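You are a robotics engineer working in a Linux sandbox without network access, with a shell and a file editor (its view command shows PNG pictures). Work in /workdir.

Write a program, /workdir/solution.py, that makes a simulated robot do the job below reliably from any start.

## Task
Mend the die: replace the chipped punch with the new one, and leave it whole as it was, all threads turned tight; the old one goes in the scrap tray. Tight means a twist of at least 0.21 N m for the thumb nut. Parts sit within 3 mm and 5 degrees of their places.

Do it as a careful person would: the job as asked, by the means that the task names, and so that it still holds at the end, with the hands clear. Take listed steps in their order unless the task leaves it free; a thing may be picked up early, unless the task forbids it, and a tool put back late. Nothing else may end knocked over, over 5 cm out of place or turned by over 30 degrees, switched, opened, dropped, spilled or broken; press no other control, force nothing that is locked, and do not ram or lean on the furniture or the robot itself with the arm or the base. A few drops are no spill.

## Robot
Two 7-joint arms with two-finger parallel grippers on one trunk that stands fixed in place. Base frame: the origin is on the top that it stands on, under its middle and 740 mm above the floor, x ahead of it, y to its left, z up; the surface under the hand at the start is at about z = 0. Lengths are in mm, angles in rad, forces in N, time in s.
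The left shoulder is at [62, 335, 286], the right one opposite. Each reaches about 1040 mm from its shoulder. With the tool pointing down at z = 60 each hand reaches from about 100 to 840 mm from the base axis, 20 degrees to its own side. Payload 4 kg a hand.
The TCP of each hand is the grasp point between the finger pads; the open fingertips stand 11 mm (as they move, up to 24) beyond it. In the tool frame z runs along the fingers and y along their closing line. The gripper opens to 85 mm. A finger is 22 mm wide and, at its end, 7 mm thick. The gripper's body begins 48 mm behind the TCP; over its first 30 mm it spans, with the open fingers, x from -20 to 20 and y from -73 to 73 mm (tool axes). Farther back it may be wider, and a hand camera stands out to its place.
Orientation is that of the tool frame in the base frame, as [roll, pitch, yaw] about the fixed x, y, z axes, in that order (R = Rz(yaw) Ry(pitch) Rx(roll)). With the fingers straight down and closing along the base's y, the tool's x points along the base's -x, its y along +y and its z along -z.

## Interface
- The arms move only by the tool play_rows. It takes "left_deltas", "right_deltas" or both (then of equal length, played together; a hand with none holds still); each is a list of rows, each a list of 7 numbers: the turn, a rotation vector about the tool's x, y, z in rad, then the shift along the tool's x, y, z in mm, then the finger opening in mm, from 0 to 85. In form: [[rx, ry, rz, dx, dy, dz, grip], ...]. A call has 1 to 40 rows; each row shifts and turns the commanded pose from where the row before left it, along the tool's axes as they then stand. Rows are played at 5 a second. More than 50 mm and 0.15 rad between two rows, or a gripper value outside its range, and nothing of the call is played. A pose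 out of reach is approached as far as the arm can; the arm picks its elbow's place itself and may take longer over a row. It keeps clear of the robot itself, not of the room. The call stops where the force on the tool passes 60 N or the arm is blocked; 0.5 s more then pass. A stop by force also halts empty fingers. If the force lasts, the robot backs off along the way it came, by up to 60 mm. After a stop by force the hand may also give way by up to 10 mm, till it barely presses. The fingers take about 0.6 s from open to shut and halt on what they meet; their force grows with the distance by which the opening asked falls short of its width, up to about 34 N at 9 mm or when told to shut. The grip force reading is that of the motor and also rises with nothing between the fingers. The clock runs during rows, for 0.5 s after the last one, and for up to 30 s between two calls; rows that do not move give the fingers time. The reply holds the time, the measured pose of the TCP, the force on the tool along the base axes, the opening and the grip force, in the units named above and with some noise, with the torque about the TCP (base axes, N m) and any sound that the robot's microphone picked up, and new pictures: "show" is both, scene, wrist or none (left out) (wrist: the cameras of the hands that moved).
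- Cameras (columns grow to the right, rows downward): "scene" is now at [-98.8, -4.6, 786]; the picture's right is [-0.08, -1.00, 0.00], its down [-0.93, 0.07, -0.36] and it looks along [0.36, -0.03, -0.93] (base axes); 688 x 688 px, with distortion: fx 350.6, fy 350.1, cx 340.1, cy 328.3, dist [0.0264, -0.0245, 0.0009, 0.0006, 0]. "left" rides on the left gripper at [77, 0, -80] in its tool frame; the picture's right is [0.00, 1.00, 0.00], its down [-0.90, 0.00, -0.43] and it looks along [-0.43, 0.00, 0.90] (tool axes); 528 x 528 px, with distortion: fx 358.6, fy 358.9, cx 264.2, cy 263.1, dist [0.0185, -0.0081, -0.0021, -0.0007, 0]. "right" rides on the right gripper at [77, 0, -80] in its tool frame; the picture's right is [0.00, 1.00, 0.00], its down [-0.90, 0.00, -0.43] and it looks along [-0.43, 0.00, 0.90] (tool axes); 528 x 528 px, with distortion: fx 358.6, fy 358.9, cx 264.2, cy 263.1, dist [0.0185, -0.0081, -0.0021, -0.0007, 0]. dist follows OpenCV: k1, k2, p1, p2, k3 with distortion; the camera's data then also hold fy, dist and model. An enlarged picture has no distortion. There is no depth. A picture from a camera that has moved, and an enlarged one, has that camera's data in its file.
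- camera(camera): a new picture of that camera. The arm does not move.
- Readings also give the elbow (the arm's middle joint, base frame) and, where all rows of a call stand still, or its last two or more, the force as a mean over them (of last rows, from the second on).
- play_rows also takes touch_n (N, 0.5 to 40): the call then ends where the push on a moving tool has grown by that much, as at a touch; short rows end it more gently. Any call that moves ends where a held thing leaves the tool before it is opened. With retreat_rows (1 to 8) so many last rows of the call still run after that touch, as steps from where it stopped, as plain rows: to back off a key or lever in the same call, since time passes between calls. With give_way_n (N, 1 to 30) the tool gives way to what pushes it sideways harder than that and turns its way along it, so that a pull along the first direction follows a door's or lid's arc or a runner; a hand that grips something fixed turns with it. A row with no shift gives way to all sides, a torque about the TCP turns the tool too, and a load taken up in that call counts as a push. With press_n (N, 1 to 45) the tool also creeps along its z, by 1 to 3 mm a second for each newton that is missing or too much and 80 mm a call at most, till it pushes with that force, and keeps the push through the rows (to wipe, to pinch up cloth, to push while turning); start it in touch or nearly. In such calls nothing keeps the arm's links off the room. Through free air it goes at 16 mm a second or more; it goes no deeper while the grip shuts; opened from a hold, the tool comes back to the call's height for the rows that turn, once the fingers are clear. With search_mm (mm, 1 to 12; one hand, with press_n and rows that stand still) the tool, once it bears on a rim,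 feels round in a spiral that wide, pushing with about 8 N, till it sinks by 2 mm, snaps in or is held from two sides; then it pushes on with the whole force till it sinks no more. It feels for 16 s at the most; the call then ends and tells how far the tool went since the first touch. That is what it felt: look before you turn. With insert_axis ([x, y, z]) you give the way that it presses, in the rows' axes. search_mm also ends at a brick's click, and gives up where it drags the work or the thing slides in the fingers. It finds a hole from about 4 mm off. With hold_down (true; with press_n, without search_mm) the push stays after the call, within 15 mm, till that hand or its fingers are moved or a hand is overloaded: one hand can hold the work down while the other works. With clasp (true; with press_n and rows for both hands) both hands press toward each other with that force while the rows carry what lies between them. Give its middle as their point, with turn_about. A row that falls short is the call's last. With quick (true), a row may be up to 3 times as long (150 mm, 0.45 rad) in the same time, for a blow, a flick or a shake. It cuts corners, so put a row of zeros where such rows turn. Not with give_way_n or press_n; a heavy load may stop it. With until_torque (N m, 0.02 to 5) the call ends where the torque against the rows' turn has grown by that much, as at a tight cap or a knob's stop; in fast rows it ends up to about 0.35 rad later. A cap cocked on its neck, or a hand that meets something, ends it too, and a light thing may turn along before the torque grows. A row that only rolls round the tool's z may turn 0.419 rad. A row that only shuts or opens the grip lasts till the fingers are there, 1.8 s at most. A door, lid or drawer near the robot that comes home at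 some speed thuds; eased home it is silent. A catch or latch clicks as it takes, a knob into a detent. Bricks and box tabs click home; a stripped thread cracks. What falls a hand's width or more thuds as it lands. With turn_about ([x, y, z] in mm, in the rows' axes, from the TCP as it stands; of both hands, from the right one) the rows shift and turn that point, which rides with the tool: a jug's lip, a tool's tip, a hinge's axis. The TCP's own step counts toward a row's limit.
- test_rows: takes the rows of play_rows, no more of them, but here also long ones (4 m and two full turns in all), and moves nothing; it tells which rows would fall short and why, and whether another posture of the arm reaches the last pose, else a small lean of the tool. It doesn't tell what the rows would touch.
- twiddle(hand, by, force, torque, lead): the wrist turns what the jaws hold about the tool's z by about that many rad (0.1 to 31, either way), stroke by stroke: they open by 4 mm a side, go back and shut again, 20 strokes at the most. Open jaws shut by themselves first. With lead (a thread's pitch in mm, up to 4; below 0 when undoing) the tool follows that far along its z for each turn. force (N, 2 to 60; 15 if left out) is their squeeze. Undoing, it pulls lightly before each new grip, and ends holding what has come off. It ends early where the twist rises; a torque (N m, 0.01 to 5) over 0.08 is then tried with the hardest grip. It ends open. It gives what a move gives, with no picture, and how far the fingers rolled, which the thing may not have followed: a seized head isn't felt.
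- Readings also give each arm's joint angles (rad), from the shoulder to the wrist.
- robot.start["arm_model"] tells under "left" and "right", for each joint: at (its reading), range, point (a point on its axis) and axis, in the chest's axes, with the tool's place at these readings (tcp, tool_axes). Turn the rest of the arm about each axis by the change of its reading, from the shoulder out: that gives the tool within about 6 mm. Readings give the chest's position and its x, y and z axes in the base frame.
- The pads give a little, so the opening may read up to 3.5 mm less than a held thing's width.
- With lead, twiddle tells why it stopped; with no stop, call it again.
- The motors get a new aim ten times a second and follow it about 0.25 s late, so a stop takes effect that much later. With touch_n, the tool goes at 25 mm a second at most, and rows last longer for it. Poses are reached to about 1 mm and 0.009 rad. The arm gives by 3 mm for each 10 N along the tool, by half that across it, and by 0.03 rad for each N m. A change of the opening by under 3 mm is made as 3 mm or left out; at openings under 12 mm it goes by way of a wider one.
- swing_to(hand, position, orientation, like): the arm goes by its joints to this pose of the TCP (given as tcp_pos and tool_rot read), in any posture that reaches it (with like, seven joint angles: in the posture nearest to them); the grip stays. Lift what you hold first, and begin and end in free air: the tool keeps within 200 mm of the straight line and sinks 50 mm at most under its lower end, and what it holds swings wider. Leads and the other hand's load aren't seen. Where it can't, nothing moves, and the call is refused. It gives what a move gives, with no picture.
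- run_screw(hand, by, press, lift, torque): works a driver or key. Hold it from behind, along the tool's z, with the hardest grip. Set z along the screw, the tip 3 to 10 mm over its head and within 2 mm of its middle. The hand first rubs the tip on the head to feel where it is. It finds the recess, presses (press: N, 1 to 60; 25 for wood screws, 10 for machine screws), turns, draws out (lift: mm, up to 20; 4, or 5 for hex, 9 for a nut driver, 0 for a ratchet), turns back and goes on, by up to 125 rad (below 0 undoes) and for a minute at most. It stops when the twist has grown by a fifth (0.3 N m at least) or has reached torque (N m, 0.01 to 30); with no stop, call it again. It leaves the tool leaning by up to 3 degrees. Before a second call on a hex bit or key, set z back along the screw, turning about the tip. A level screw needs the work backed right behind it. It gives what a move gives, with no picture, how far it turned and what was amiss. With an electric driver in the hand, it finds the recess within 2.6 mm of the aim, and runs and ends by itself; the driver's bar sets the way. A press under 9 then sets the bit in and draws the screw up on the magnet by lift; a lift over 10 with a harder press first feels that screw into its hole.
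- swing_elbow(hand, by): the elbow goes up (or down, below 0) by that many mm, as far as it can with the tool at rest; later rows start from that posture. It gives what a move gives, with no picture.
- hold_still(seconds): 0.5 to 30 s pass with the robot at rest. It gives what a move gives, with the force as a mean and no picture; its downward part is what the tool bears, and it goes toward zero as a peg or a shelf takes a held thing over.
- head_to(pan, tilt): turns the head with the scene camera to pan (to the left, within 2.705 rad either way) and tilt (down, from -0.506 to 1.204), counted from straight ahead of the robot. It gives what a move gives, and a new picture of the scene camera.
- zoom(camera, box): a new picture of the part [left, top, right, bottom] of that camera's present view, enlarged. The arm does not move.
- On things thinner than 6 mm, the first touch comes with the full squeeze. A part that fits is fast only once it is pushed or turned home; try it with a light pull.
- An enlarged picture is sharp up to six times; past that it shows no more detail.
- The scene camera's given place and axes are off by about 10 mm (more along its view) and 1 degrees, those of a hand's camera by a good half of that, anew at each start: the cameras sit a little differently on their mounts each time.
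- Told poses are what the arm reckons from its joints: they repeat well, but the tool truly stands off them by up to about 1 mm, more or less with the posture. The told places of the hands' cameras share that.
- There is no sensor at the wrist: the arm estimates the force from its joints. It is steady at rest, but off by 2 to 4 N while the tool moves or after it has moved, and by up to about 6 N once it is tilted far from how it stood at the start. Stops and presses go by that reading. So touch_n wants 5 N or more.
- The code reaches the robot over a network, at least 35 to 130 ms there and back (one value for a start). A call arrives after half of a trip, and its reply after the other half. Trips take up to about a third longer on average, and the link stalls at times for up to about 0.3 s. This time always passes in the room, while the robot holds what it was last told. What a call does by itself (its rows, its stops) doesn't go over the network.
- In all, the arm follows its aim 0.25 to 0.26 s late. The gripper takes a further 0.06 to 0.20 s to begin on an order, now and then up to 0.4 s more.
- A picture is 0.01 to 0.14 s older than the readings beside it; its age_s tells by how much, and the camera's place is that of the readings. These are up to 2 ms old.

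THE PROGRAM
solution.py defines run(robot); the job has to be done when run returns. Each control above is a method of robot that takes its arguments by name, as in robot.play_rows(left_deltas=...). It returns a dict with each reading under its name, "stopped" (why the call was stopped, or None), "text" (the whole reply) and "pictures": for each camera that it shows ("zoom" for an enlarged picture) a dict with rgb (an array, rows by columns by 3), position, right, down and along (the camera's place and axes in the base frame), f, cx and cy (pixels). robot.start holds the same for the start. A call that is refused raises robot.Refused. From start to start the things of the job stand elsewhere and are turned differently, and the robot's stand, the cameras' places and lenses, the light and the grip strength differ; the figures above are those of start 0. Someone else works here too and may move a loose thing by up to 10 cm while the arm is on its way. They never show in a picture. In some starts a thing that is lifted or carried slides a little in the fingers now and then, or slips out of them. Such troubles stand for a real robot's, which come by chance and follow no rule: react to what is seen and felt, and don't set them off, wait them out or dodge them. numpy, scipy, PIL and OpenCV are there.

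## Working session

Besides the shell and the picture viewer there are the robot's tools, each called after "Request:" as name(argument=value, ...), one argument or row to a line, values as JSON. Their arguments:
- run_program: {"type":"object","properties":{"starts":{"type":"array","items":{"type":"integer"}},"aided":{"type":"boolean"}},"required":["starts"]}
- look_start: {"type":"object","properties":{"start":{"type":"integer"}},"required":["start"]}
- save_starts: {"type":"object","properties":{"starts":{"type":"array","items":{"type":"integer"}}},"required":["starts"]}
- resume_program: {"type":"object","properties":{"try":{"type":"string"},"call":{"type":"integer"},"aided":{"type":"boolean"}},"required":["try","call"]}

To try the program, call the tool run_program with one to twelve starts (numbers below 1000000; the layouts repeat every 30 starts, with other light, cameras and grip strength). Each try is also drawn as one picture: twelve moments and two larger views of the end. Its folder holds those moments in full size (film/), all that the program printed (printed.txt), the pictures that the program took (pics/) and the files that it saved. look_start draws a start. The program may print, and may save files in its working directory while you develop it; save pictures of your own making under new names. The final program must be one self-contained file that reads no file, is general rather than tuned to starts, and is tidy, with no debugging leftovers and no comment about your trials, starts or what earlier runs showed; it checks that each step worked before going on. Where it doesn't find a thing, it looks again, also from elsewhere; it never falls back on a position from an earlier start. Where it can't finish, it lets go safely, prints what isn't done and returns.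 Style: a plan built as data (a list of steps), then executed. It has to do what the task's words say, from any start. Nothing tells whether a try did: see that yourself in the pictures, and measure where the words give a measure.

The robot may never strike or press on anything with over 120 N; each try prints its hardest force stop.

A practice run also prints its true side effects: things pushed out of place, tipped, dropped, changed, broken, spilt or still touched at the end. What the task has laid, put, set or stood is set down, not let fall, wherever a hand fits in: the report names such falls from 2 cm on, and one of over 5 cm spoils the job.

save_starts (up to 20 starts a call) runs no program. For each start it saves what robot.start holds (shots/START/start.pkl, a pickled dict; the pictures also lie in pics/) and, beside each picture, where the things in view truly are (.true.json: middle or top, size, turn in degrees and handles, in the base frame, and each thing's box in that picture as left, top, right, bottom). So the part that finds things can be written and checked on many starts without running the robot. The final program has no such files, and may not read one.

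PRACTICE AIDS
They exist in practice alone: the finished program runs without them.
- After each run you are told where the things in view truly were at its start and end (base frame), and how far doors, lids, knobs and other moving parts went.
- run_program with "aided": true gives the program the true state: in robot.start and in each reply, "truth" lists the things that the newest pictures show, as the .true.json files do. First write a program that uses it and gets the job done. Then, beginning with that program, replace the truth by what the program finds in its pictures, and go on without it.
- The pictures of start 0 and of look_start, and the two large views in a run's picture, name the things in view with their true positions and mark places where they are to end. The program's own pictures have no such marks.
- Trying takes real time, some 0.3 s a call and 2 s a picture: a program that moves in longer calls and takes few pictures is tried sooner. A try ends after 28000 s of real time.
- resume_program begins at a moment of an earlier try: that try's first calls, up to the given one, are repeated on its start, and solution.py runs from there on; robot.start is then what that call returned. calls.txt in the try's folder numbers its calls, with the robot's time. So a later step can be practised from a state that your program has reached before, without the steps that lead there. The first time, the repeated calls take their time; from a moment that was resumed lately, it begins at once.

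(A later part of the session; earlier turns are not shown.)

Request:
run_program(
  starts=[203,184,185,188,189,192,195,196,197,200,202,205],
  aided=false,
)

```text
start 203: the program ran to its end; ended at 1462 s after 962 calls; force stops 0; side effects: none; picture: runs/023_start203/film.png
truly, at the start (base frame, mm): die base middle [107.0, -149.0, 57.0], turned 80.0 degrees; punch plate middle [107.0, -149.0, 65.0], turned 80.0 degrees; punch middle [39.0, 192.0, 22.0], turned -33.0 degrees; backing plate middle [107.0, -149.0, 79.0], turned 80.0 degrees; shank plate middle [107.0, -149.0, 106.0], turned 80.0 degrees; thumb nut middle [97.0, -200.0, 105.0], turned 80.0 degrees; thumb nut middle [116.0, -98.0, 105.0], turned 80.0 degrees; scrap tray top [211.0, 98.0, 4.0], turned 127.0 degrees
truly, at the end (base frame, mm): die base middle [107.0, -149.0, 57.0], turned 80.0 degrees; punch plate middle [107.0, -149.0, 65.0], turned 80.0 degrees; backing plate middle [107.0, -149.0, 79.0], turned 80.0 degrees; shank plate middle [107.0, -149.0, 106.0], turned 80.0 degrees; thumb nut middle [98.0, -200.0, 105.0], turned 93.0 degrees; thumb nut middle [116.0, -98.0, 105.0], turned 103.0 degrees; chipped punch middle [225.0, 80.0, 26.0], turned 113.0 degrees; scrap tray top [211.0, 98.0, 4.0], turned 127.0 degrees
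[0 t0] look round
[12 t24] take stock of the bench
[37 t69] find the scrap tray
[37 t69] find the new punch
[57 t92] unscrew the first nut
[240 t355] unscrew the second nut
[328 t530] lift off the shank plate
[360 t570] lift off the backing plate
[391 t610] put the chipped punch in the scrap tray
[425 t655] put in the new punch
[490 t764] put back the backing plate
[532 t829] put back the shank plate
[565 t870] screw the first nut on tight
[579 t890]   the left arm was stopped: stopped in row 6 (left hand): the held thing left the tool; the commanded pose is now the measured one
[823 t1217] the first nut holds a twist of 0.64 N m
[823 t1217] screw the second nut on tight
[958 t1454] the second nut holds a twist of 0.67 N m
[958 t1454] take the hands away
[962 t1462] The die is mended.

start 184: the program ran to its end; ended at 1308 s after 770 calls; force stops 0; side effects: none; picture: runs/023_start184/film.png
truly, at the start (base frame, mm): die base middle [250.0, 141.0, 57.0], turned -141.0 degrees; die spring middle [209.0, 109.0, 40.0], turned -141.0 degrees; punch plate middle [250.0, 141.0, 65.0], turned -141.0 degrees; punch middle [152.0, -29.0, 22.0], turned -41.0 degrees; backing plate middle [250.0, 141.0, 79.0], turned -141.0 degrees; shank plate middle [250.0, 141.0, 106.0], turned -141.0 degrees; thumb nut middle [290.0, 174.0, 105.0], turned -141.0 degrees; thumb nut middle [209.0, 109.0, 105.0], turned -141.0 degrees; scrap tray top [50.0, -175.0, 4.0], turned -113.0 degrees; leaflet middle [503.0, 275.0, 133.0], turned -78.0 degrees
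truly, at the end (base frame, mm): die base middle [250.0, 142.0, 57.0], turned -141.0 degrees; punch plate middle [250.0, 142.0, 65.0], turned -141.0 degrees; backing plate middle [250.0, 142.0, 79.0], turned -141.0 degrees; shank plate middle [250.0, 142.0, 106.0], turned -141.0 degrees; thumb nut middle [290.0, 174.0, 105.0], turned -63.0 degrees; thumb nut middle [209.0, 109.0, 105.0], turned -115.0 degrees; chipped punch middle [47.0, -178.0, 26.0], turned 52.0 degrees; scrap tray top [50.0, -175.0, 4.0], turned -113.0 degrees
[0 t0] look round
[12 t25] take stock of the bench
[38 t71] find the scrap tray
[38 t71] find the new punch
[57 t94] unscrew the first nut
[152 t276] unscrew the second nut
[251 t461] lift off the shank plate
[288 t508] lift off the backing plate
[319 t551] put the chipped punch in the scrap tray
[370 t637] put in the new punch
[401 t685] put back the backing plate
[435 t730] put back the shank plate
[478 t793] screw the first nut on tight
[618 t1043] the first nut holds a twist of 0.64 N m
[618 t1043] screw the second nut on tight
[766 t1299] the second nut holds a twist of 0.41 N m
[766 t1299] take the hands away
[770 t1308] The die is mended.

start 185: the program ran to its end; ended at 499 s after 314 calls; force stops 0; side effects: none; picture: runs/023_start185/film.png
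truly, at the start (base frame, mm): die base middle [190.0, 197.0, 57.0], turned -65.0 degrees; die spring middle [212.0, 150.0, 40.0], turned -65.0 degrees; punch plate middle [190.0, 197.0, 65.0], turned -65.0 degrees; punch middle [149.0, -24.0, 22.0], turned 157.0 degrees; backing plate middle [190.0, 197.0, 79.0], turned -65.0 degrees; shank plate middle [190.0, 197.0, 106.0], turned -65.0 degrees; thumb nut middle [168.0, 245.0, 105.0], turned -65.0 degrees; thumb nut middle [212.0, 150.0, 105.0], turned -65.0 degrees; scrap tray top [35.0, -167.0, 4.0], turned -100.0 degrees; leaflet middle [463.0, 223.0, 133.0], turned -77.0 degrees
truly, at the end (base frame, mm): die base middle [189.0, 197.0, 57.0], turned -65.0 degrees; die spring middle [167.0, 245.0, 40.0], turned -65.0 degrees; punch plate middle [189.0, 197.0, 65.0], turned -65.0 degrees; punch middle [149.0, -24.0, 22.0], turned 157.0 degrees; backing plate middle [189.0, 197.0, 79.0], turned -65.0 degrees; shank plate middle [189.0, 197.0, 106.0], turned -65.0 degrees; thumb nut middle [168.0, 245.0, 113.0], turned 100.0 degrees; thumb nut middle [212.0, 150.0, 105.0], turned -65.0 degrees; scrap tray top [35.0, -167.0, 4.0], turned -100.0 degrees; leaflet middle [463.0, 223.0, 133.0], turned -77.0 degrees
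[0 t0] look round
[12 t24] take stock of the bench
[38 t71] find the scrap tray
[38 t71] find the new punch
[63 t103] unscrew the first nut
[300 t488]   the first nut does not come off
[301 t489]   the right arm falls short
[302 t490]   the right arm falls short
[303 t491]   the right arm falls short
[304 t491]   the right arm falls short
[305 t492]   the right arm falls short
[306 t493]   the right arm falls short
[307 t494]   the right arm falls short
[308 t494]   the right arm falls short
[309 t495]   the right arm falls short
[310 t496]   the right arm falls short
[311 t497]   the right arm falls short
[312 t498]   the right arm falls short
[313 t498]   the right arm falls short
[314 t499]   the right arm falls short
[314 t499] Not done: unscrew the first nut; unscrew the second nut; lift off the shank plate; lift off the backing plate; put the chipped punch in the scrap tray; put in the new punch; put back the backing plate; put back the shank plate; screw the first nut on tight; screw the second nut on tight; take the hands away.

start 188: the program ran to its end; ended at 1352 s after 805 calls; force stops 0; side effects: none; picture: runs/023_start188/film.png
truly, at the start (base frame, mm): die base middle [212.0, 5.0, 57.0], turned -108.0 degrees; punch plate middle [212.0, 5.0, 65.0], turned -108.0 degrees; punch middle [230.0, -176.0, 22.0], turned 70.0 degrees; backing plate middle [212.0, 5.0, 79.0], turned -108.0 degrees; shank plate middle [212.0, 5.0, 106.0], turned -108.0 degrees; thumb nut middle [229.0, 54.0, 105.0], turned -108.0 degrees; thumb nut middle [196.0, -45.0, 105.0], turned -108.0 degrees; scrap tray top [63.0, -135.0, 4.0], turned 103.0 degrees; leaflet middle [493.0, -80.0, 133.0], turned -104.0 degrees
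truly, at the end (base frame, mm): die base middle [212.0, 5.0, 57.0], turned -108.0 degrees; die spring middle [196.0, -44.0, 40.0], turned -108.0 degrees; punch plate middle [212.0, 5.0, 65.0], turned -108.0 degrees; backing plate middle [212.0, 5.0, 79.0], turned -108.0 degrees; shank plate middle [212.0, 5.0, 106.0], turned -108.0 degrees; thumb nut middle [229.0, 54.0, 105.0], turned -67.0 degrees; thumb nut middle [196.0, -44.0, 105.0], turned -21.0 degrees; chipped punch middle [63.0, -138.0, 26.0], turned -92.0 degrees; scrap tray top [63.0, -135.0, 4.0], turned 103.0 degrees
[0 t0] look round
[10 t23] take stock of the bench
[36 t69] find the scrap tray
[36 t69] find the new punch
[54 t91] unscrew the first nut
[145 t268] unscrew the second nut
[234 t443] lift off the shank plate
[266 t484] lift off the backing plate
[300 t531] put the chipped punch in the scrap tray
[360 t630] put in the new punch
[388 t668] put back the backing plate
[430 t733] put back the shank plate
[465 t779] screw the first nut on tight
[619 t1043] the first nut holds a twist of 0.42 N m
[619 t1043] screw the second nut on tight
[800 t1342] the second nut holds a twist of 0.45 N m
[800 t1342] take the hands away
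[805 t1352] The die is mended.

start 189: the program ran to its end; ended at 1389 s after 803 calls; force stops 0; side effects: none; picture: runs/023_start189/film.png
truly, at the start (base frame, mm): die base middle [224.0, -207.0, 57.0], turned -27.0 degrees; punch middle [145.0, -333.0, 22.0], turned 30.0 degrees; backing plate middle [224.0, -207.0, 79.0], turned -27.0 degrees; shank plate middle [224.0, -207.0, 106.0], turned -27.0 degrees; thumb nut middle [178.0, -183.0, 105.0], turned -27.0 degrees; thumb nut middle [271.0, -231.0, 105.0], turned -27.0 degrees; scrap tray top [509.0, -480.0, 4.0], turned -27.0 degrees; leaflet middle [329.0, -11.0, 133.0], turned -37.0 degrees; scrap tray middle [509.0, -480.0, 13.0], turned -27.0 degrees
truly, at the end (base frame, mm): die base middle [224.0, -207.0, 57.0], turned -27.0 degrees; die spring middle [178.0, -183.0, 40.0], turned -28.0 degrees; punch plate middle [224.0, -207.0, 65.0], turned -28.0 degrees; backing plate middle [224.0, -207.0, 79.0], turned -27.0 degrees; shank plate middle [224.0, -207.0, 106.0], turned -28.0 degrees; thumb nut middle [178.0, -183.0, 105.0], turned 43.0 degrees; thumb nut middle [270.0, -231.0, 105.0], turned 107.0 degrees; chipped punch middle [509.0, -481.0, 26.0], turned -12.0 degrees; scrap tray top [509.0, -480.0, 4.0], turned -27.0 degrees; leaflet middle [329.0, -11.0, 133.0], turned -37.0 degrees
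[0 t0] look round
[9 t23] take stock of the bench
[31 t66] find the scrap tray
[31 t66] find the new punch
[48 t86] unscrew the first nut
[140 t270] unscrew the second nut
[227 t446] lift off the shank plate
[263 t493] lift off the backing plate
[297 t542] put the chipped punch in the scrap tray
[351 t632] put in the new punch
[404 t710]   the new punch is not where it was
[413 t720] put back the backing plate
[450 t778] put back the shank plate
[482 t822] screw the first nut on tight
[622 t1072] the first nut holds a twist of 0.37 N m
[622 t1072] screw the second nut on tight
[800 t1382] the second nut holds a twist of 0.36 N m
[800 t1382] take the hands away
[803 t1389] The die is mended.

start 192: the program ran to its end; ended at 1321 s after 773 calls; force stops 0; side effects: none; picture: runs/023_start192/film.png
truly, at the start (base frame, mm): die base middle [326.0, -227.0, 57.0], turned -67.0 degrees; die spring middle [347.0, -275.0, 40.0], turned -67.0 degrees; punch plate middle [326.0, -227.0, 65.0], turned -67.0 degrees; punch middle [171.0, -267.0, 22.0], turned -69.0 degrees; backing plate middle [326.0, -227.0, 79.0], turned -67.0 degrees; shank plate middle [326.0, -227.0, 106.0], turned -67.0 degrees; thumb nut middle [305.0, -179.0, 105.0], turned -67.0 degrees; thumb nut middle [347.0, -275.0, 105.0], turned -67.0 degrees; scrap tray top [390.0, -541.0, 4.0], turned -31.0 degrees; leaflet middle [367.0, 23.0, 133.0], turned -46.0 degrees; scrap tray middle [390.0, -541.0, 13.0], turned -31.0 degrees
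truly, at the end (base frame, mm): die base middle [326.0, -227.0, 57.0], turned -67.0 degrees; die spring middle [347.0, -275.0, 40.0], turned -67.0 degrees; punch plate middle [326.0, -227.0, 65.0], turned -67.0 degrees; backing plate middle [326.0, -227.0, 79.0], turned -67.0 degrees; shank plate middle [326.0, -227.0, 106.0], turned -67.0 degrees; thumb nut middle [306.0, -179.0, 105.0], turned -7.0 degrees; thumb nut middle [347.0, -275.0, 105.0], turned 57.0 degrees; chipped punch middle [392.0, -542.0, 26.0], turned -31.0 degrees; scrap tray top [390.0, -541.0, 4.0], turned -31.0 degrees; leaflet middle [367.0, 23.0, 133.0], turned -46.0 degrees
[0 t0] look round
[10 t23] take stock of the bench
[33 t65] find the scrap tray
[33 t65] find the new punch
[52 t87] unscrew the first nut
[143 t271] unscrew the second nut
[239 t453] lift off the shank plate
[276 t506] lift off the backing plate
[327 t589] put the chipped punch in the scrap tray
[365 t645] put in the new punch
[396 t694] put back the backing plate
[428 t737] put back the shank plate
[465 t787] screw the first nut on tight
[616 t1045] the first nut holds a twist of 0.50 N m
[616 t1045] screw the second nut on tight
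[770 t1314] the second nut holds a twist of 0.54 N m
[770 t1314] take the hands away
[773 t1321] The die is mended.

start 195: the program ran to its end; ended at 1287 s after 767 calls; force stops 0; side effects: none; picture: runs/023_start195/film.png
truly, at the start (base frame, mm): die base middle [258.0, -113.0, 57.0], turned -45.0 degrees; punch plate middle [258.0, -113.0, 65.0], turned -45.0 degrees; punch middle [142.0, -237.0, 22.0], turned -178.0 degrees; backing plate middle [258.0, -113.0, 79.0], turned -45.0 degrees; shank plate middle [258.0, -113.0, 106.0], turned -45.0 degrees; thumb nut middle [222.0, -75.0, 105.0], turned -45.0 degrees; thumb nut middle [295.0, -150.0, 105.0], turned -45.0 degrees; scrap tray top [317.0, -496.0, 4.0], turned -12.0 degrees; leaflet middle [491.0, -110.0, 133.0], turned -46.0 degrees; scrap tray middle [317.0, -496.0, 13.0], turned -12.0 degrees
truly, at the end (base frame, mm): die base middle [258.0, -113.0, 57.0], turned -46.0 degrees; die spring middle [222.0, -75.0, 40.0], turned -46.0 degrees; punch plate middle [258.0, -112.0, 65.0], turned -46.0 degrees; backing plate middle [258.0, -113.0, 79.0], turned -46.0 degrees; shank plate middle [258.0, -113.0, 106.0], turned -46.0 degrees; thumb nut middle [222.0, -75.0, 105.0], turned -1.0 degrees; thumb nut middle [294.0, -150.0, 105.0], turned 178.0 degrees; chipped punch middle [319.0, -496.0, 26.0], turned 153.0 degrees; scrap tray top [317.0, -496.0, 4.0], turned -12.0 degrees
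[0 t0] look round
[10 t22] take stock of the bench
[31 t62] find the scrap tray
[31 t62] find the new punch
[47 t80] unscrew the first nut
[137 t259] unscrew the second nut
[230 t435] lift off the shank plate
[265 t479] lift off the backing plate
[307 t534] put the chipped punch in the scrap tray
[356 t613] put in the new punch
[392 t665] put back the backing plate
[433 t723] put back the shank plate
[469 t772] screw the first nut on tight
[610 t1013] the first nut holds a twist of 0.46 N m
[610 t1013] screw the second nut on tight
[764 t1279] the second nut holds a twist of 0.42 N m
[764 t1279] take the hands away
[767 t1287] The die is mended.

start 196: the program ran to its end; ended at 815 s after 407 calls; force stops 0; side effects: none; picture: runs/023_start196/film.png
truly, at the start (base frame, mm): die base middle [174.0, -187.0, 57.0], turned -8.0 degrees; punch plate middle [174.0, -187.0, 65.0], turned -8.0 degrees; punch middle [312.0, -421.0, 22.0], turned 166.0 degrees; backing plate middle [174.0, -187.0, 79.0], turned -8.0 degrees; shank plate middle [174.0, -187.0, 106.0], turned -8.0 degrees; thumb nut middle [123.0, -179.0, 105.0], turned -8.0 degrees; thumb nut middle [226.0, -194.0, 105.0], turned -8.0 degrees; scrap tray top [434.0, -520.0, 4.0], turned -44.0 degrees; scrap tray middle [434.0, -520.0, 13.0], turned -44.0 degrees; leaflet middle [478.0, -94.0, 133.0], turned -36.0 degrees
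truly, at the end (base frame, mm): die base middle [174.0, -187.0, 57.0], turned -8.0 degrees; die spring middle [123.0, -180.0, 40.0], turned -8.0 degrees; die spring middle [226.0, -194.0, 40.0], turned -8.0 degrees; punch plate middle [174.0, -187.0, 65.0], turned -8.0 degrees; pilot pin middle [153.0, -184.0, 62.0], turned -8.0 degrees; pilot pin middle [196.0, -190.0, 62.0], turned -8.0 degrees; punch middle [312.0, -421.0, 22.0], turned 166.0 degrees; backing plate middle [0.0, -121.0, 9.0], turned -164.0 degrees; shank plate middle [381.0, -220.0, 18.0], turned -44.0 degrees; thumb nut middle [301.0, -241.0, 8.0], turned 113.0 degrees; thumb nut middle [181.0, -81.0, 8.0], turned 113.0 degrees; chipped punch middle [348.0, -233.0, 6.0], turned -113.0 degrees; scrap tray top [434.0, -520.0, 4.0], turned -44.0 degrees; leaflet middle [478.0, -94.0, 133.0], turned -36.0 degrees
[0 t0] look round
[10 t23] take stock of the bench
[33 t66] find the scrap tray
[33 t66] find the new punch
[50 t85] unscrew the first nut
[146 t274] unscrew the second nut
[236 t451] lift off the shank plate
[271 t496] lift off the backing plate
[305 t547] put the chipped punch in the scrap tray
[352 t626]   the right arm was stopped: stopped (right hand): the held thing left the tool; the commanded pose is now the measured one
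[361 t634]   no hold brings the chipped punch there
[361 t634]   no hold brings the chipped punch there
[375 t681]   no hold brings the chipped punch there
[375 t681]   no hold brings the chipped punch there
[375 t681]   no hold brings the chipped punch there
[375 t681]   no hold brings the chipped punch there
[389 t729]   no hold brings the chipped punch there
[389 t729]   no hold brings the chipped punch there
[389 t729]   no hold brings the chipped punch there
[389 t729]   no hold brings the chipped punch there
[403 t777]   no hold brings the chipped punch there
[407 t815] Not done: put the chipped punch in the scrap tray; put in the new punch; put back the backing plate; put back the shank plate; screw the first nut on tight; screw the second nut on tight; take the hands away.

start 197: the program ran to its end; ended at 1020 s after 636 calls; force stops 0; side effects: none; picture: runs/023_start197/film.png
truly, at the start (base frame, mm): die base middle [136.0, -165.0, 57.0], turned -56.0 degrees; die spring middle [165.0, -208.0, 40.0], turned -56.0 degrees; punch plate middle [136.0, -165.0, 65.0], turned -56.0 degrees; punch middle [511.0, -358.0, 22.0], turned -105.0 degrees; backing plate middle [136.0, -165.0, 79.0], turned -56.0 degrees; shank plate middle [136.0, -165.0, 106.0], turned -56.0 degrees; thumb nut middle [107.0, -122.0, 105.0], turned -56.0 degrees; thumb nut middle [165.0, -208.0, 105.0], turned -56.0 degrees; scrap tray top [327.0, -562.0, 4.0], turned -84.0 degrees; leaflet middle [380.0, -3.0, 133.0], turned -25.0 degrees
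truly, at the end (base frame, mm): die base middle [136.0, -165.0, 57.0], turned -56.0 degrees; punch plate middle [136.0, -165.0, 65.0], turned -56.0 degrees; punch middle [136.0, -165.0, 62.0], turned 22.0 degrees; backing plate middle [136.0, -165.0, 79.0], turned -56.0 degrees; shank plate middle [136.0, -165.0, 106.0], turned -56.0 degrees; thumb nut middle [107.0, -121.0, 106.0], turned 52.0 degrees; thumb nut middle [282.0, -221.0, 8.0], turned -33.0 degrees; chipped punch middle [327.0, -565.0, 26.0], turned 152.0 degrees; scrap tray top [327.0, -566.0, 4.0], turned -84.0 degrees; leaflet middle [380.0, -3.0, 133.0], turned -25.0 degrees
[0 t0] look round
[12 t25] take stock of the bench
[32 t64] find the scrap tray
[32 t64] find the new punch
[49 t80] unscrew the first nut
[140 t258] unscrew the second nut
[258 t463] lift off the shank plate
[295 t507] lift off the backing plate
[331 t556] put the chipped punch in the scrap tray
[378 t633]   the right arm was stopped: stopped (right hand): the held thing left the tool; the commanded pose is now the measured one
[406 t671]   the scrap tray is not where it was
[411 t691]   the right arm was stopped: stopped (right hand): the held thing left the tool; the commanded pose is now the measured one
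[450 t762]   the scrap tray has moved
[462 t777] put in the new punch
[495 t830] put back the backing plate
[533 t894] put back the shank plate
[566 t936] screw the first nut on tight
[580 t958]   the left arm was stopped: stopped in row 5 (left hand): the held thing left the tool; the commanded pose is now the measured one
[631 t1015]   neither hand gets at the first nut
[631 t1015]   neither hand gets at the first nut
[634 t1018]   neither hand gets at the first nut
[634 t1018]   neither hand gets at the first nut
[634 t1018]   neither hand gets at the first nut
[634 t1018]   neither hand gets at the first nut
[635 t1018]   neither hand gets at the first nut
[635 t1018]   neither hand gets at the first nut
[635 t1018]   neither hand gets at the first nut
[635 t1018]   neither hand gets at the first nut
[636 t1018]   neither hand gets at the first nut
[636 t1018] Not done: screw the first nut on tight; screw the second nut on tight; take the hands away.

start 200: the program ran to its end; ended at 1351 s after 824 calls; force stops 0; side effects: none; picture: runs/023_start200/film.png
truly, at the start (base frame, mm): die base middle [135.0, -138.0, 57.0], turned 25.0 degrees; punch plate middle [135.0, -138.0, 65.0], turned 25.0 degrees; punch middle [62.0, -250.0, 22.0], turned 21.0 degrees; backing plate middle [135.0, -138.0, 79.0], turned 25.0 degrees; shank plate middle [135.0, -138.0, 106.0], turned 25.0 degrees; thumb nut middle [88.0, -160.0, 105.0], turned 25.0 degrees; thumb nut middle [182.0, -116.0, 105.0], turned 25.0 degrees; scrap tray top [330.0, -515.0, 4.0], turned -59.0 degrees; leaflet middle [322.0, 19.0, 133.0], turned -52.0 degrees; scrap tray middle [330.0, -515.0, 13.0], turned -59.0 degrees
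truly, at the end (base frame, mm): die base middle [135.0, -138.0, 57.0], turned 25.0 degrees; die spring middle [182.0, -116.0, 40.0], turned 25.0 degrees; punch plate middle [135.0, -138.0, 65.0], turned 25.0 degrees; backing plate middle [135.0, -138.0, 79.0], turned 25.0 degrees; shank plate middle [135.0, -138.0, 106.0], turned 25.0 degrees; thumb nut middle [88.0, -160.0, 105.0], turned 74.0 degrees; thumb nut middle [182.0, -116.0, 105.0], turned 116.0 degrees; chipped punch middle [331.0, -515.0, 26.0], turned -48.0 degrees; scrap tray top [330.0, -515.0, 4.0], turned -59.0 degrees; leaflet middle [322.0, 19.0, 133.0], turned -52.0 degrees
[0 t0] look round
[10 t23] take stock of the bench
[30 t62] find the scrap tray
[30 t62] find the new punch
[47 t80] unscrew the first nut
[149 t271] unscrew the second nut
[240 t444] lift off the shank plate
[272 t490] lift off the backing plate
[309 t541] put the chipped punch in the scrap tray
[364 t629] put in the new punch
[401 t690] put back the backing plate
[434 t735] put back the shank plate
[468 t783] screw the first nut on tight
[635 t1038] the first nut holds a twist of 0.44 N m
[635 t1038] screw the second nut on tight
[820 t1342] the second nut holds a twist of 0.45 N m
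[820 t1342] take the hands away
[824 t1351] The die is mended.

start 202: the program ran to its end; ended at 1551 s after 1047 calls; force stops 0; side effects: none; picture: runs/023_start202/film.png
truly, at the start (base frame, mm): die base middle [166.0, -193.0, 57.0], turned 27.0 degrees; die spring middle [212.0, -170.0, 40.0], turned 27.0 degrees; punch plate middle [166.0, -193.0, 65.0], turned 27.0 degrees; punch middle [270.0, -366.0, 22.0], turned 37.0 degrees; backing plate middle [166.0, -193.0, 79.0], turned 27.0 degrees; shank plate middle [166.0, -193.0, 106.0], turned 27.0 degrees; thumb nut middle [120.0, -217.0, 105.0], turned 27.0 degrees; thumb nut middle [212.0, -170.0, 105.0], turned 27.0 degrees; scrap tray top [346.0, -547.0, 4.0], turned -75.0 degrees; leaflet middle [428.0, -129.0, 133.0], turned -39.0 degrees; scrap tray middle [346.0, -547.0, 13.0], turned -75.0 degrees
truly, at the end (base frame, mm): die base middle [166.0, -194.0, 57.0], turned 27.0 degrees; die spring middle [119.0, -217.0, 40.0], turned 27.0 degrees; die spring middle [212.0, -170.0, 40.0], turned 27.0 degrees; punch plate middle [165.0, -193.0, 65.0], turned 27.0 degrees; backing plate middle [165.0, -193.0, 79.0], turned 27.0 degrees; shank plate middle [165.0, -194.0, 106.0], turned 27.0 degrees; thumb nut middle [119.0, -217.0, 105.0], turned -68.0 degrees; thumb nut middle [212.0, -170.0, 105.0], turned 121.0 degrees; chipped punch middle [348.0, -548.0, 26.0], turned -52.0 degrees; scrap tray top [346.0, -547.0, 4.0], turned -75.0 degrees; leaflet middle [428.0, -129.0, 133.0], turned -39.0 degrees
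[0 t0] look round
[10 t23] take stock of the bench
[31 t65] find the scrap tray
[31 t65] find the new punch
[47 t82] unscrew the first nut
[262 t378] unscrew the second nut
[349 t551] lift off the shank plate
[387 t602] lift off the backing plate
[422 t653] put the chipped punch in the scrap tray
[478 t745] put in the new punch
[507 t785] put back the backing plate
[554 t859] put back the shank plate
[586 t898] screw the first nut on tight
[894 t1288] the first nut holds a twist of 0.49 N m
[894 t1288] screw the second nut on tight
[1044 t1542] the second nut holds a twist of 0.35 N m
[1044 t1542] take the hands away
[1047 t1550] The die is mended.

start 205: the program ran to its end; ended at 1299 s after 795 calls; force stops 0; side effects: none; picture: runs/023_start205/film.png
truly, at the start (base frame, mm): die base middle [181.0, -169.0, 57.0], turned 69.0 degrees; punch plate middle [181.0, -169.0, 65.0], turned 69.0 degrees; punch middle [109.0, -26.0, 22.0], turned -57.0 degrees; backing plate middle [181.0, -169.0, 79.0], turned 69.0 degrees; shank plate middle [181.0, -169.0, 106.0], turned 69.0 degrees; thumb nut middle [163.0, -218.0, 105.0], turned 69.0 degrees; thumb nut middle [200.0, -120.0, 105.0], turned 69.0 degrees; scrap tray top [145.0, 96.0, 4.0], turned 111.0 degrees
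truly, at the end (base frame, mm): die base middle [181.0, -169.0, 57.0], turned 69.0 degrees; die spring middle [163.0, -217.0, 40.0], turned 69.0 degrees; punch plate middle [181.0, -168.0, 65.0], turned 69.0 degrees; backing plate middle [182.0, -169.0, 79.0], turned 69.0 degrees; shank plate middle [182.0, -169.0, 106.0], turned 69.0 degrees; thumb nut middle [163.0, -217.0, 105.0], turned 45.0 degrees; thumb nut middle [200.0, -120.0, 105.0], turned 150.0 degrees; chipped punch middle [152.0, 77.0, 26.0], turned 95.0 degrees; scrap tray top [145.0, 96.0, 4.0], turned 111.0 degrees
[0 t0] look round
[10 t22] take stock of the bench
[35 t69] find the scrap tray
[35 t69] find the new punch
[54 t90] unscrew the first nut
[175 t296] unscrew the second nut
[269 t479] lift off the shank plate
[306 t527] lift off the backing plate
[343 t577] put the chipped punch in the scrap tray
[372 t617] put in the new punch
[400 t661] put back the backing plate
[432 t704] put back the shank plate
[470 t758] screw the first nut on tight
[637 t1022] the first nut holds a twist of 0.40 N m
[637 t1022] screw the second nut on tight
[791 t1291] the second nut holds a twist of 0.55 N m
[791 t1291] take the hands away
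[795 t1299] The die is mended.
```

```bash
cd /workdir && ls && ls runs | tail -20 && wc -l src/* && cat dev/rdbg.py && cat dev/d3.py
```

```text
__pycache__
data
dev
m.png
m1.png
m2.png
m3.png
old
pics
rect0.png
rect15.png
runs
shots
solution.py
src
start0
020_start139
020_start141
020_start143
020_start145
020_start164
021_start153
021_start173
022_start173
023_start184
023_start185
023_start188
023_start189
023_start192
023_start195
023_start196
023_start197
023_start200
023_start202
023_start203
023_start205
  341 src/a_base.py
  301 src/b_vision.py
  211 src/c_bench.py
  382 src/d_arm.py
  216 src/e_shop.py
  418 src/f_job.py
 1869 total
"""exec; state(run, call) -> m (module), job at the first mishap at or after that call"""
exec(open('/workdir/dev/replay.py').read())
class Halt(BaseException): pass
def state(d,call,current=False):
    m,rb=load('/workdir/runs/'+d,current=current); box={}
    def pr(*a):
        if rb.n>=call: box['exc']=sys.exc_info(); print('halt',rb.n,*a); raise Halt
    m.print=pr
    try: play(m,rb)
    except Halt: pass
    del m.print
    src=open('/workdir/dev/dbg.py').read(); exec(src[src.index('def plan_map'):src.index('def until')]+src[src.index('def why'):src.index("if __name__=='__main__'")],m.__dict__)
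    fr={}; tb=box['exc'][2] if box.get('exc') else None
    while tb: fr[tb.tb_frame.f_code.co_name]=tb.tb_frame.f_locals; tb=tb.tb_next
    return m,rb.job,rb,fr
def at(d,call,current=False):
    """state just before this call would be made"""
    m,rb=load('/workdir/runs/'+d,until=call-1,current=current); m.print=lambda *a:None; fr={}
    try: m.run(rb)
    except End:
        tb=sys.exc_info()[2]
        while tb: fr[tb.tb_frame.f_code.co_name]=tb.tb_frame.f_locals; tb=tb.tb_next
    del m.print
    src=open('/workdir/dev/dbg.py').read(); exec(src[src.index('def plan_map'):src.index('def until')]+src[src.index('def why'):src.index("if __name__=='__main__'")],m.__dict__)
    return m,rb.job,rb,fr
exec(open('/workdir/dev/rdbg.py').read())
m,job,rb,fr=state('020_start143',276)
b=job.bench; nut=b.nuts[1]
for t in b.besides(): print(t.name,t.pose[:3,3],'doubt',t.doubt,'carrier',getattr(t.carrier,'name',None))
print([w.pose[:3,3] for w in b.walls])
for arm in job.arms:
    obs=job.obstacles(arm,nut); names=['bench']+[t.name for t in obs]
    g=nut.grasps(0.); q,ok=arm.chain.solve(g); out=[]
    c=arm.rate(g,m.hand_rising(nut),obs)
    for i in range(24):
        if not ok[i]: out.append('-'); continue
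        gaps=m.clearances(arm.chain.balls(q[i],m.hand_rising(nut)),obs).min(-1)
        out.append('S' if np.isinf(arm.chain.strain(q[i],arm.angles)) else '%s%.0f'%(names[gaps.argmin()][:4],gaps.min()) if gaps.min()<0 else 'ok%.0f'%c[i])
    print(arm.name,arm.pose[:3,3],' '.join(out))
print(fr['reach_nut']['options'])
cv2.imwrite('m.png',m.plan_map(job,None)[...,::-1])
```

```bash
cd /workdir && cat src/f_job.py
```

```text
# ------------------------------------------------------------------------------------ handling

LEANS = np.radians([0, 15, -15, 30, -30, 45, -45, 60, -60])
OFFERS = grid(np.arange(-2.8, 2.8, 1.1), np.arange(-2.2, 2.3, 1.1), [0, -.02, .02])     # shifts in x and y, and turns
OFFERS = ranked(OFFERS, norm((OFFERS + (.9, 0, 0)) * (1, 1.1, 70), axis=-1))    # with which a part is tried on the die
MIRRORING = 'other'     # the colour of a part close to the hand, which it mirrors
TIGHT = .35         # N m: the twist that a nut must be felt to hold, which is 0.21 and a margin for noise
LEAD = PITCH / (2 * np.pi)


class Job(Shop):
    """What the hands do."""

    def __init__(self, robot):
        super().__init__(robot)
        self.tries = Counter()      # how often each hand and lean has been tried in the present step

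    def find(self, thing):
        """A search leads far and high, so it is made with empty hands."""
        if not thing.known:
            self.recover(put_down=True)
        super().find(thing)

    # Choosing a hold

    def rate_holds(self, arm, part, tools, places):
        """The cost of each pose of the tool with the part in its place: there, over it, and for seeing it."""
        hand, obstacles = hand_on(part), self.obstacles(arm, part)
        screens = [thing for thing in obstacles if thing is not self.bench.die]
        tops = placed(places, (part.body.top + 3) * UP[None])[:, 0]
        costs = np.where(arm.blind(raised(tools, 40), tops, screens), np.inf, arm.rate(tools, hand, obstacles))
        able = np.isfinite(costs)
        if able.any():
            above, behind = (np.where(arm.blind(over, tops[able], screens), np.inf, arm.rate(over, hand, obstacles))
                             for over in hovers(tools[able], places[0, 2, 3]))
            costs[able] += np.minimum(above, behind + 40)
        return costs

    def placings(self, arm, part, hold, targets):
        """The targets at which the arm can let go of the part held thus, best first; the least cost; the drop."""
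        for drop, first in itertools.product((1, 6, 11), range(0, len(targets), 240)):
            some = targets[first:first + 240]
            costs = self.rate_holds(arm, part, raised(some @ inv(hold), drop), some) + np.arange(len(some)) / 8
            if np.isfinite(costs).any():
                return ranked(some, costs), costs.min() + first / 8 + 20 * drop, drop
        return targets[:0], np.inf, 0

    def holds(self, part, targets):
        """The ways (arm, lean, grasps) to take the part so that it can be brought to a target, best first."""
        options, best = [], np.inf
        for lean, arm in itertools.product(LEANS, self.arms):
            cost = 300 * abs(lean) + 40 * (arm is not self.arms[0]) + 50 * self.tries[arm.name, lean]
            if cost < best:
                grasps = part.grasps(lean)
                costs = self.rate_holds(arm, part, grasps, np.broadcast_to(part.pose, grasps.shape))
                for alike in [costs < np.inf] if part.round else np.diag(costs < np.inf):
                    if alike.any():
                        costs[alike] += self.placings(arm, part, inv(grasps[alike][0]) @ part.pose, targets)[1]
                if np.isfinite(costs).any():
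                    options.append((cost + costs.min(), arm, lean, ranked(grasps, costs)))
                    best = min(best, options[-1][0])
        return [option[1:] for option in sorted(options, key=lambda option: option[0])]

    def stopover(self, part, targets):
        """A place on the bench to which one hold brings the part and from which another takes it on."""
        start, spots = part.pose, self.bench.spots(part, spacing=10)
        postures = sorted(part.postures, key=lambda posture: abs(posture[2, 2] - start[2, 2]))
        for spot, posture in itertools.product(spots[7 * self.tries.total()::5][:120], postures):
            part.pose = spot @ posture
            onward = self.holds(part, targets)
            part.pose = start
            if onward and self.holds(part, part.turnings(spot @ posture)):
                return part.turnings(spot @ posture)
        raise NoWay(f'no hold brings the {part.name} there')

    # Taking up

    def hover(self, arm, part, grasps):
        """Bring the open hand over the part, and measure it from there."""
        self.engage(arm)
        arm.open(part.opening)
        self.get_over(arm, grasps, part.pose[2, 3])
        if part.carrier is self.bench.die:
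            self.locate(arm, part.carrier)
        self.locate(arm, part)

    def straddle(self, arm, part, lean=0.):
        """From over the part, lower the open fingers to either side of it."""
        lift = part.handle_height + 14
        arm.approach(raised(part.grasp_like(arm.pose, lean), lift))
        self.locate(arm, part, MIRRORING)
        grasp = part.grasp_like(arm.pose, lean)
        arm.align(raised(grasp, lift))
        if arm.feel(grasp[2, 3] - arm.pose[2, 3], 8, pace=3):
            if arm.pose[2, 3] > grasp[2, 3] + 3:
                raise Mishap(f'the fingers met something at the {part.name}')
            arm.move(raised(arm.pose, 2))

    def draw(self, arm, part, force):
        """Lift the gripped part clear, and tell whether it came; one that holds fast is left where it is."""
        start, carrier = arm.pose, part.carrier
        part.hand_over(arm)
        arm.load = part
        if not (arm.lift(6, force, pace=1) and arm.lift(part.entry if carrier else 10, force + 6, pace=3)):
            if arm.grips(part):
                arm.move(start)
                part.hand_over(carrier)
                arm.load = None
                return False
        self.check_grip(arm)
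        return True

    def take(self, part, targets):
        """Take the part up with a hold that suits one of the targets."""
        for arm, lean, grasps in self.holds(part, targets):
            self.tries[arm.name, lean] += 1
            try:
                self.hover(arm, part, grasps)
            except NoWay:
                continue
            self.straddle(arm, part, lean)
            arm.shut(part)
            if not self.draw(arm, part, 20):
                raise Mishap(f'the {part.name} is stuck')
            return
        raise NoWay(f'neither hand gets at the {part.name}')

    # Putting down

    @staticmethod
    def check_grip(arm):
        if not arm.grips(arm.load):
            raise Mishap(f'the {arm.load.name} has slipped out of the fingers')

    def check_hold(self, arm):
        """Measure how the part lies in the fingers, where it may have slid."""
        self.check_grip(arm)
        part, before = arm.load, arm.load.local
        view = self.view(arm.camera, part.centre, part.extent + 10)
        spans, leeway = [6, 0, 8, 0, .2, 0], [2, 1.5, 1.5, .01, .04, .01]
        if fit(view, [part], self.bench.besides(part), spans, leeway, arm.pose[:3, :3], MIRRORING) < .7 * MATCH:
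            part.local = before

    def look_below(self, arm, carrier, target):
        """Check the place where the held part is to go; a plate is held aside for that."""
        part, over = arm.load, arm.pose
        if part.body.width:
            point = (carrier.pose @ target if carrier else target)[:3, 3]
            goals, costs = [], []
            for side in (-100, 100, -70, 70):
                offset = 0, side, over[2, 3] - point[2]
                lookouts, cost = self.lookouts(arm, point, offset, heading(over), self.bench.things)
                goals.append(lookouts)
                costs.append(cost - abs(side))
            self.travel(arm, ranked(np.concatenate(goals), np.concatenate(costs)))
        if carrier:
            self.locate(arm, carrier)
        else:
            self.bench.refresh(self.view(arm.camera))
            if self.bench.room(part, target[None])[0] < 6:
                raise Mishap(f'there is no room for the {part.name} after all')
        if part.body.width:
            self.travel(arm, over[None])

    def lower(self, arm, carrier, target, drop):
        """Lower the held part until it rests at the target, which is given in the carrier's frame."""
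        part, fitting = arm.load, carrier is self.bench.die
        entry = part.entry if fitting else 12 + drop
        drop = 9 if fitting and part.body.flanks else drop      # a punch that far in slides home by itself
        offers = OFFERS[(OFFERS[:, 2] == 0) | (not part.round)][:16] if fitting else np.zeros((2, 3))

        def goal(x=0, y=0, twist=0):
            shift = pose(pointing(heading(arm.pose)) @ (x, y, 0))
            return shift @ (carrier.pose @ target if carrier else target) @ spun(twist) @ inv(part.local)

        self.check_hold(arm)
        arm.approach(raised(goal(), entry))
        for offer in offers:
            self.check_hold(arm)
            arm.align(raised(goal(*offer), entry))
            touched = arm.feel(goal()[2, 3] - 14 - arm.pose[2, 3], 6)
            if fitting and part.body.width and arm.pose[2, 3] > goal()[2, 3] + 2 and part.pose[2, 3] < SHOULDER - 3:
                touched = arm.feel(goal()[2, 3] - 8 - arm.pose[2, 3], 10)       # the plate only rubs on the posts
            self.check_grip(arm)
            if touched and arm.pose[2, 3] < goal()[2, 3] + drop + 2:
                return
            arm.move(raised(arm.pose, goal()[2, 3] + entry - arm.pose[2, 3]), pace=6)
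        raise Mishap(f'the {part.name} does not go down')

    def put(self, arm, carrier, targets):
        """Put the held part down at one of the targets, and see that it is there."""
        part = arm.load
        self.check_hold(arm)
        targets, _, drop = self.placings(arm, part, part.local, targets)
        if not len(targets):
            raise NoWay(f'the {part.name} cannot be put there as it is held')
        target = targets[self.get_over(arm, raised(targets @ inv(part.local), drop), targets[0, 2, 3])]
        target = inv(carrier.pose) @ target if carrier else target
        self.look_below(arm, carrier, target)
        self.lower(arm, carrier, target, drop)
        arm.open(part.opening)
        arm.load, part.carrier, part.local, part.doubt = None, carrier, target, 1
        arm.move(raised(arm.pose, 45), pace=10)
        try:
            self.locate(arm, part)
        except Mishap:
            if carrier is not self.bench.tray:
                raise
            self.locate(arm, carrier)       # it has rolled over between the tray's walls, red on red
            self.bench.enter(part, carrier.pose @ PUNCH_LYING, doubt=1)

    def bring(self, part, carrier):
        """See to it that the part is on the die, in the tray or, with no carrier, on the bench."""
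        bench = self.bench
        for thing in (bench.die, carrier or bench.die, part):
            self.find(thing)
        if part.carrier is carrier:
            return
        if part.carrier not in self.arms:
            if part.doubt > 2:
                self.inspect(part)
            if not self.holds(part, self.targets(part, carrier)):
                spots = self.stopover(part, self.targets(part, carrier))
                self.take(part, spots)
                self.put(part.carrier, None, spots)
            self.take(part, self.targets(part, carrier))
        self.put(part.carrier, carrier, self.targets(part, carrier))

    def targets(self, part, carrier):
        """The poses in which the part may be put on this carrier."""
        if carrier is None:
            return self.bench.spots(part)
        if carrier is self.bench.die:
            return part.turnings(carrier.pose @ part.seat)
        return np.concatenate([part.turnings(carrier.pose @ pose((x, 0, TRAY_FLOOR))) for x in (0, -20, 20)])

    # Turning nuts

    def reach_nut(self, nut):
        """Set the fingers of the hand that has most room to turn on either side of the nut."""
        options = []
        for arm in self.arms:
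            grasps = nut.grasps(0.)
            costs = arm.rate(grasps, hand_rising(nut), self.obstacles(arm, nut))
            free = np.isfinite(costs)
            room = sum(np.cumprod([np.roll(free, way * step) for step in range(12)], axis=0).sum(0) for way in (1, -1))
            if free.any():
                merit = room.max() - 3 * (arm is not self.arms[0]) - 6 * self.tries[arm.name, 0]
                options.append((merit, arm, ranked(grasps, costs - 20 * room)))
        for _, arm, grasps in sorted(options, key=lambda option: -option[0]):
            self.tries[arm.name, 0] += 1
            try:
                self.hover(arm, nut, grasps)
            except NoWay:
                continue
            self.straddle(arm, nut)
            return arm
        raise NoWay(f'neither hand gets at the {nut.name}')

    def strokes(self, nut, way):
        """Set the open hand at the nut for stroke after stroke.  Yields the arm, the nut's height and the stroke."""
        arm = self.reach_nut(nut)
        back, forth = (arm.free_roll(each, hand_rising(nut), self.around(arm, nut)) for each in (-way, way))
        back, stroke = min(back, 6), min(back + forth, 6)
        if stroke < 2.4 * TRIAL:
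            raise Mishap(f'there is no room to turn the {nut.name}')
        start = heading(arm.pose) + way * back
        for _ in range(int(2 * THREAD / LEAD / stroke)):
            if arm.roll(-way * back):
                raise Mishap(f'the {arm.name} hand met something')
            self.locate(arm, nut, MIRRORING)
            arm.align(nut.grasp_like(arm.pose))
            yield arm, nut.local[2, 3] - NUT_HOME, stroke
            back = wrapped(way * (start - heading(arm.pose)) - 3) + 3

    def unscrew(self, nut):
        """Turn the nut up its stud until a light pull takes it off."""
        for arm, height, stroke in self.strokes(nut, -1):
            rise = min(stroke * LEAD, max(THREAD - height, 0))
            arm.shut(nut)
            arm.roll(-stroke, rise)
            nut.pose = raised(nut.pose, rise)
            if height + rise > THREAD - 2.5 and self.draw(arm, nut, 8):
                return
            arm.open(nut.opening)
        raise Mishap(f'the {nut.name} does not come off')

    def screw_down(self, nut):
        """Turn the nut down its stud until it sits on the plate and has held a twist in two strokes."""
        held = []
        for arm, height, stroke in self.strokes(nut, 1):
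            nearly_home = height - stroke * LEAD < 3
            angle = min(stroke - 2 * TRIAL * nearly_home, 2 * TRIAL if held else np.inf)
            sink = min(angle * LEAD, max(height, 0))
            arm.shut(nut)
            arm.roll(angle, -sink, pace=.1 if nearly_home else .2, until_torque=1.8 * TIGHT)
            nut.pose = raised(nut.pose, -sink)
            peak = max(arm.reading('ft_torque')[2], *arm.torques()) if nearly_home else 0
            arm.open(nut.opening)
            twist = peak - np.mean(arm.torques()) if nearly_home else 0
            if twist > TIGHT:
                held.append(twist)
            if len(held) >= 2 and height < 3.5:
                arm.move(raised(arm.pose, 45), pace=10)
                self.locate(arm, nut)
                print(f'the {nut.name} holds a twist of {held[-1]:.2f} N m')
                return
        raise Mishap(f'the {nut.name} does not come tight')

    # Steps

    def take_off(self, part):
        self.find(self.bench.die)
        self.find(part)
        if part in self.bench.nuts and part.carrier is self.bench.die:
            self.unscrew(part)
        self.bring(part, None)

    def scrap(self, part):
        self.bring(part, self.bench.tray)

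    def put_on(self, part):
        self.bring(part, self.bench.die)
        if part in self.bench.nuts:
            self.screw_down(part)

    def set_aside(self, arm):
        """Put what the hand holds on the bench, upright if that can be done."""
        part = arm.load
        for posture in part.postures:
            try:
                return self.put(arm, None, self.bench.spots(part) @ posture)
            except NoWay:
                continue
        raise NoWay(f'there is no place for the {part.name}')

    def recover(self, put_down):
        """After a mishap, free the hands and raise them; what is still held may be put on the bench."""
        for arm in self.arms:
            if arm.load and not arm.grips(arm.load):
                arm.load.lose()
                arm.load = None
            if not arm.load and arm.grip != arm.opening:
                arm.open(arm.opening)
            if arm.pose[2, 3] < SAFE + 25:
                arm.feel(SAFE + 30 - arm.pose[2, 3], 20, pace=5)
            if arm.load and put_down:
                self.set_aside(arm)

    def start_afresh(self, things):
        """Empty the hands, look at the bench anew and doubt what is known of these things."""
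        self.recover(put_down=True)
        for thing in things:
            if thing.carrier is None:
                thing.lose()
        if self.head:
            self.survey()

    def perform(self, action, things):
        """Do one step, trying again after each mishap.  Tells whether it is done."""
        self.tries.clear()
        last = None
        for attempt in range(12):
            try:
                if attempt % 4 == 3:
                    self.start_afresh(things)
                elif attempt:
                    self.recover(put_down=isinstance(last, NoWay) and attempt % 2 == 0)
                action(self, *things)
                return True
            except Mishap as mishap:
                print(f'  {mishap}')
                last = mishap
        return False

    def give_up(self):
        """Put down what is held and take the hands away, as far as that can be done."""
        for put_down in (True, True, False):
            try:
                self.recover(put_down)
                self.rest_both()
                return
            except Mishap as mishap:
                print(f'  {mishap}')


# ---------------------------------------------------------------------------------------- plan

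PLAN = [
    ('look round', Job.look_round),
    ('take stock of the bench', Job.take_stock),
    ('find the scrap tray', Job.find, 'scrap tray'),
    ('find the new punch', Job.find, 'new punch'),
    ('unscrew the first nut', Job.take_off, 'first nut'),
    ('unscrew the second nut', Job.take_off, 'second nut'),
    ('lift off the shank plate', Job.take_off, 'shank plate'),
    ('lift off the backing plate', Job.take_off, 'backing plate'),
    ('put the chipped punch in the scrap tray', Job.scrap, 'chipped punch'),
    ('put in the new punch', Job.put_on, 'new punch'),
    ('put back the backing plate', Job.put_on, 'backing plate'),
    ('put back the shank plate', Job.put_on, 'shank plate'),
    ('screw the first nut on tight', Job.put_on, 'first nut'),
    ('screw the second nut on tight', Job.put_on, 'second nut'),
    ('take the hands away', Job.rest_both),
]


def run(robot):
    job = Job(robot)
    for number, (text, action, *names) in enumerate(PLAN):
        print(text)
        if not job.perform(action, [job.bench[name] for name in names]):
            job.give_up()
            print('Not done: ' + '; '.join(step[0] for step in PLAN[number:]) + '.')
            return
    print('The die is mended.')
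```

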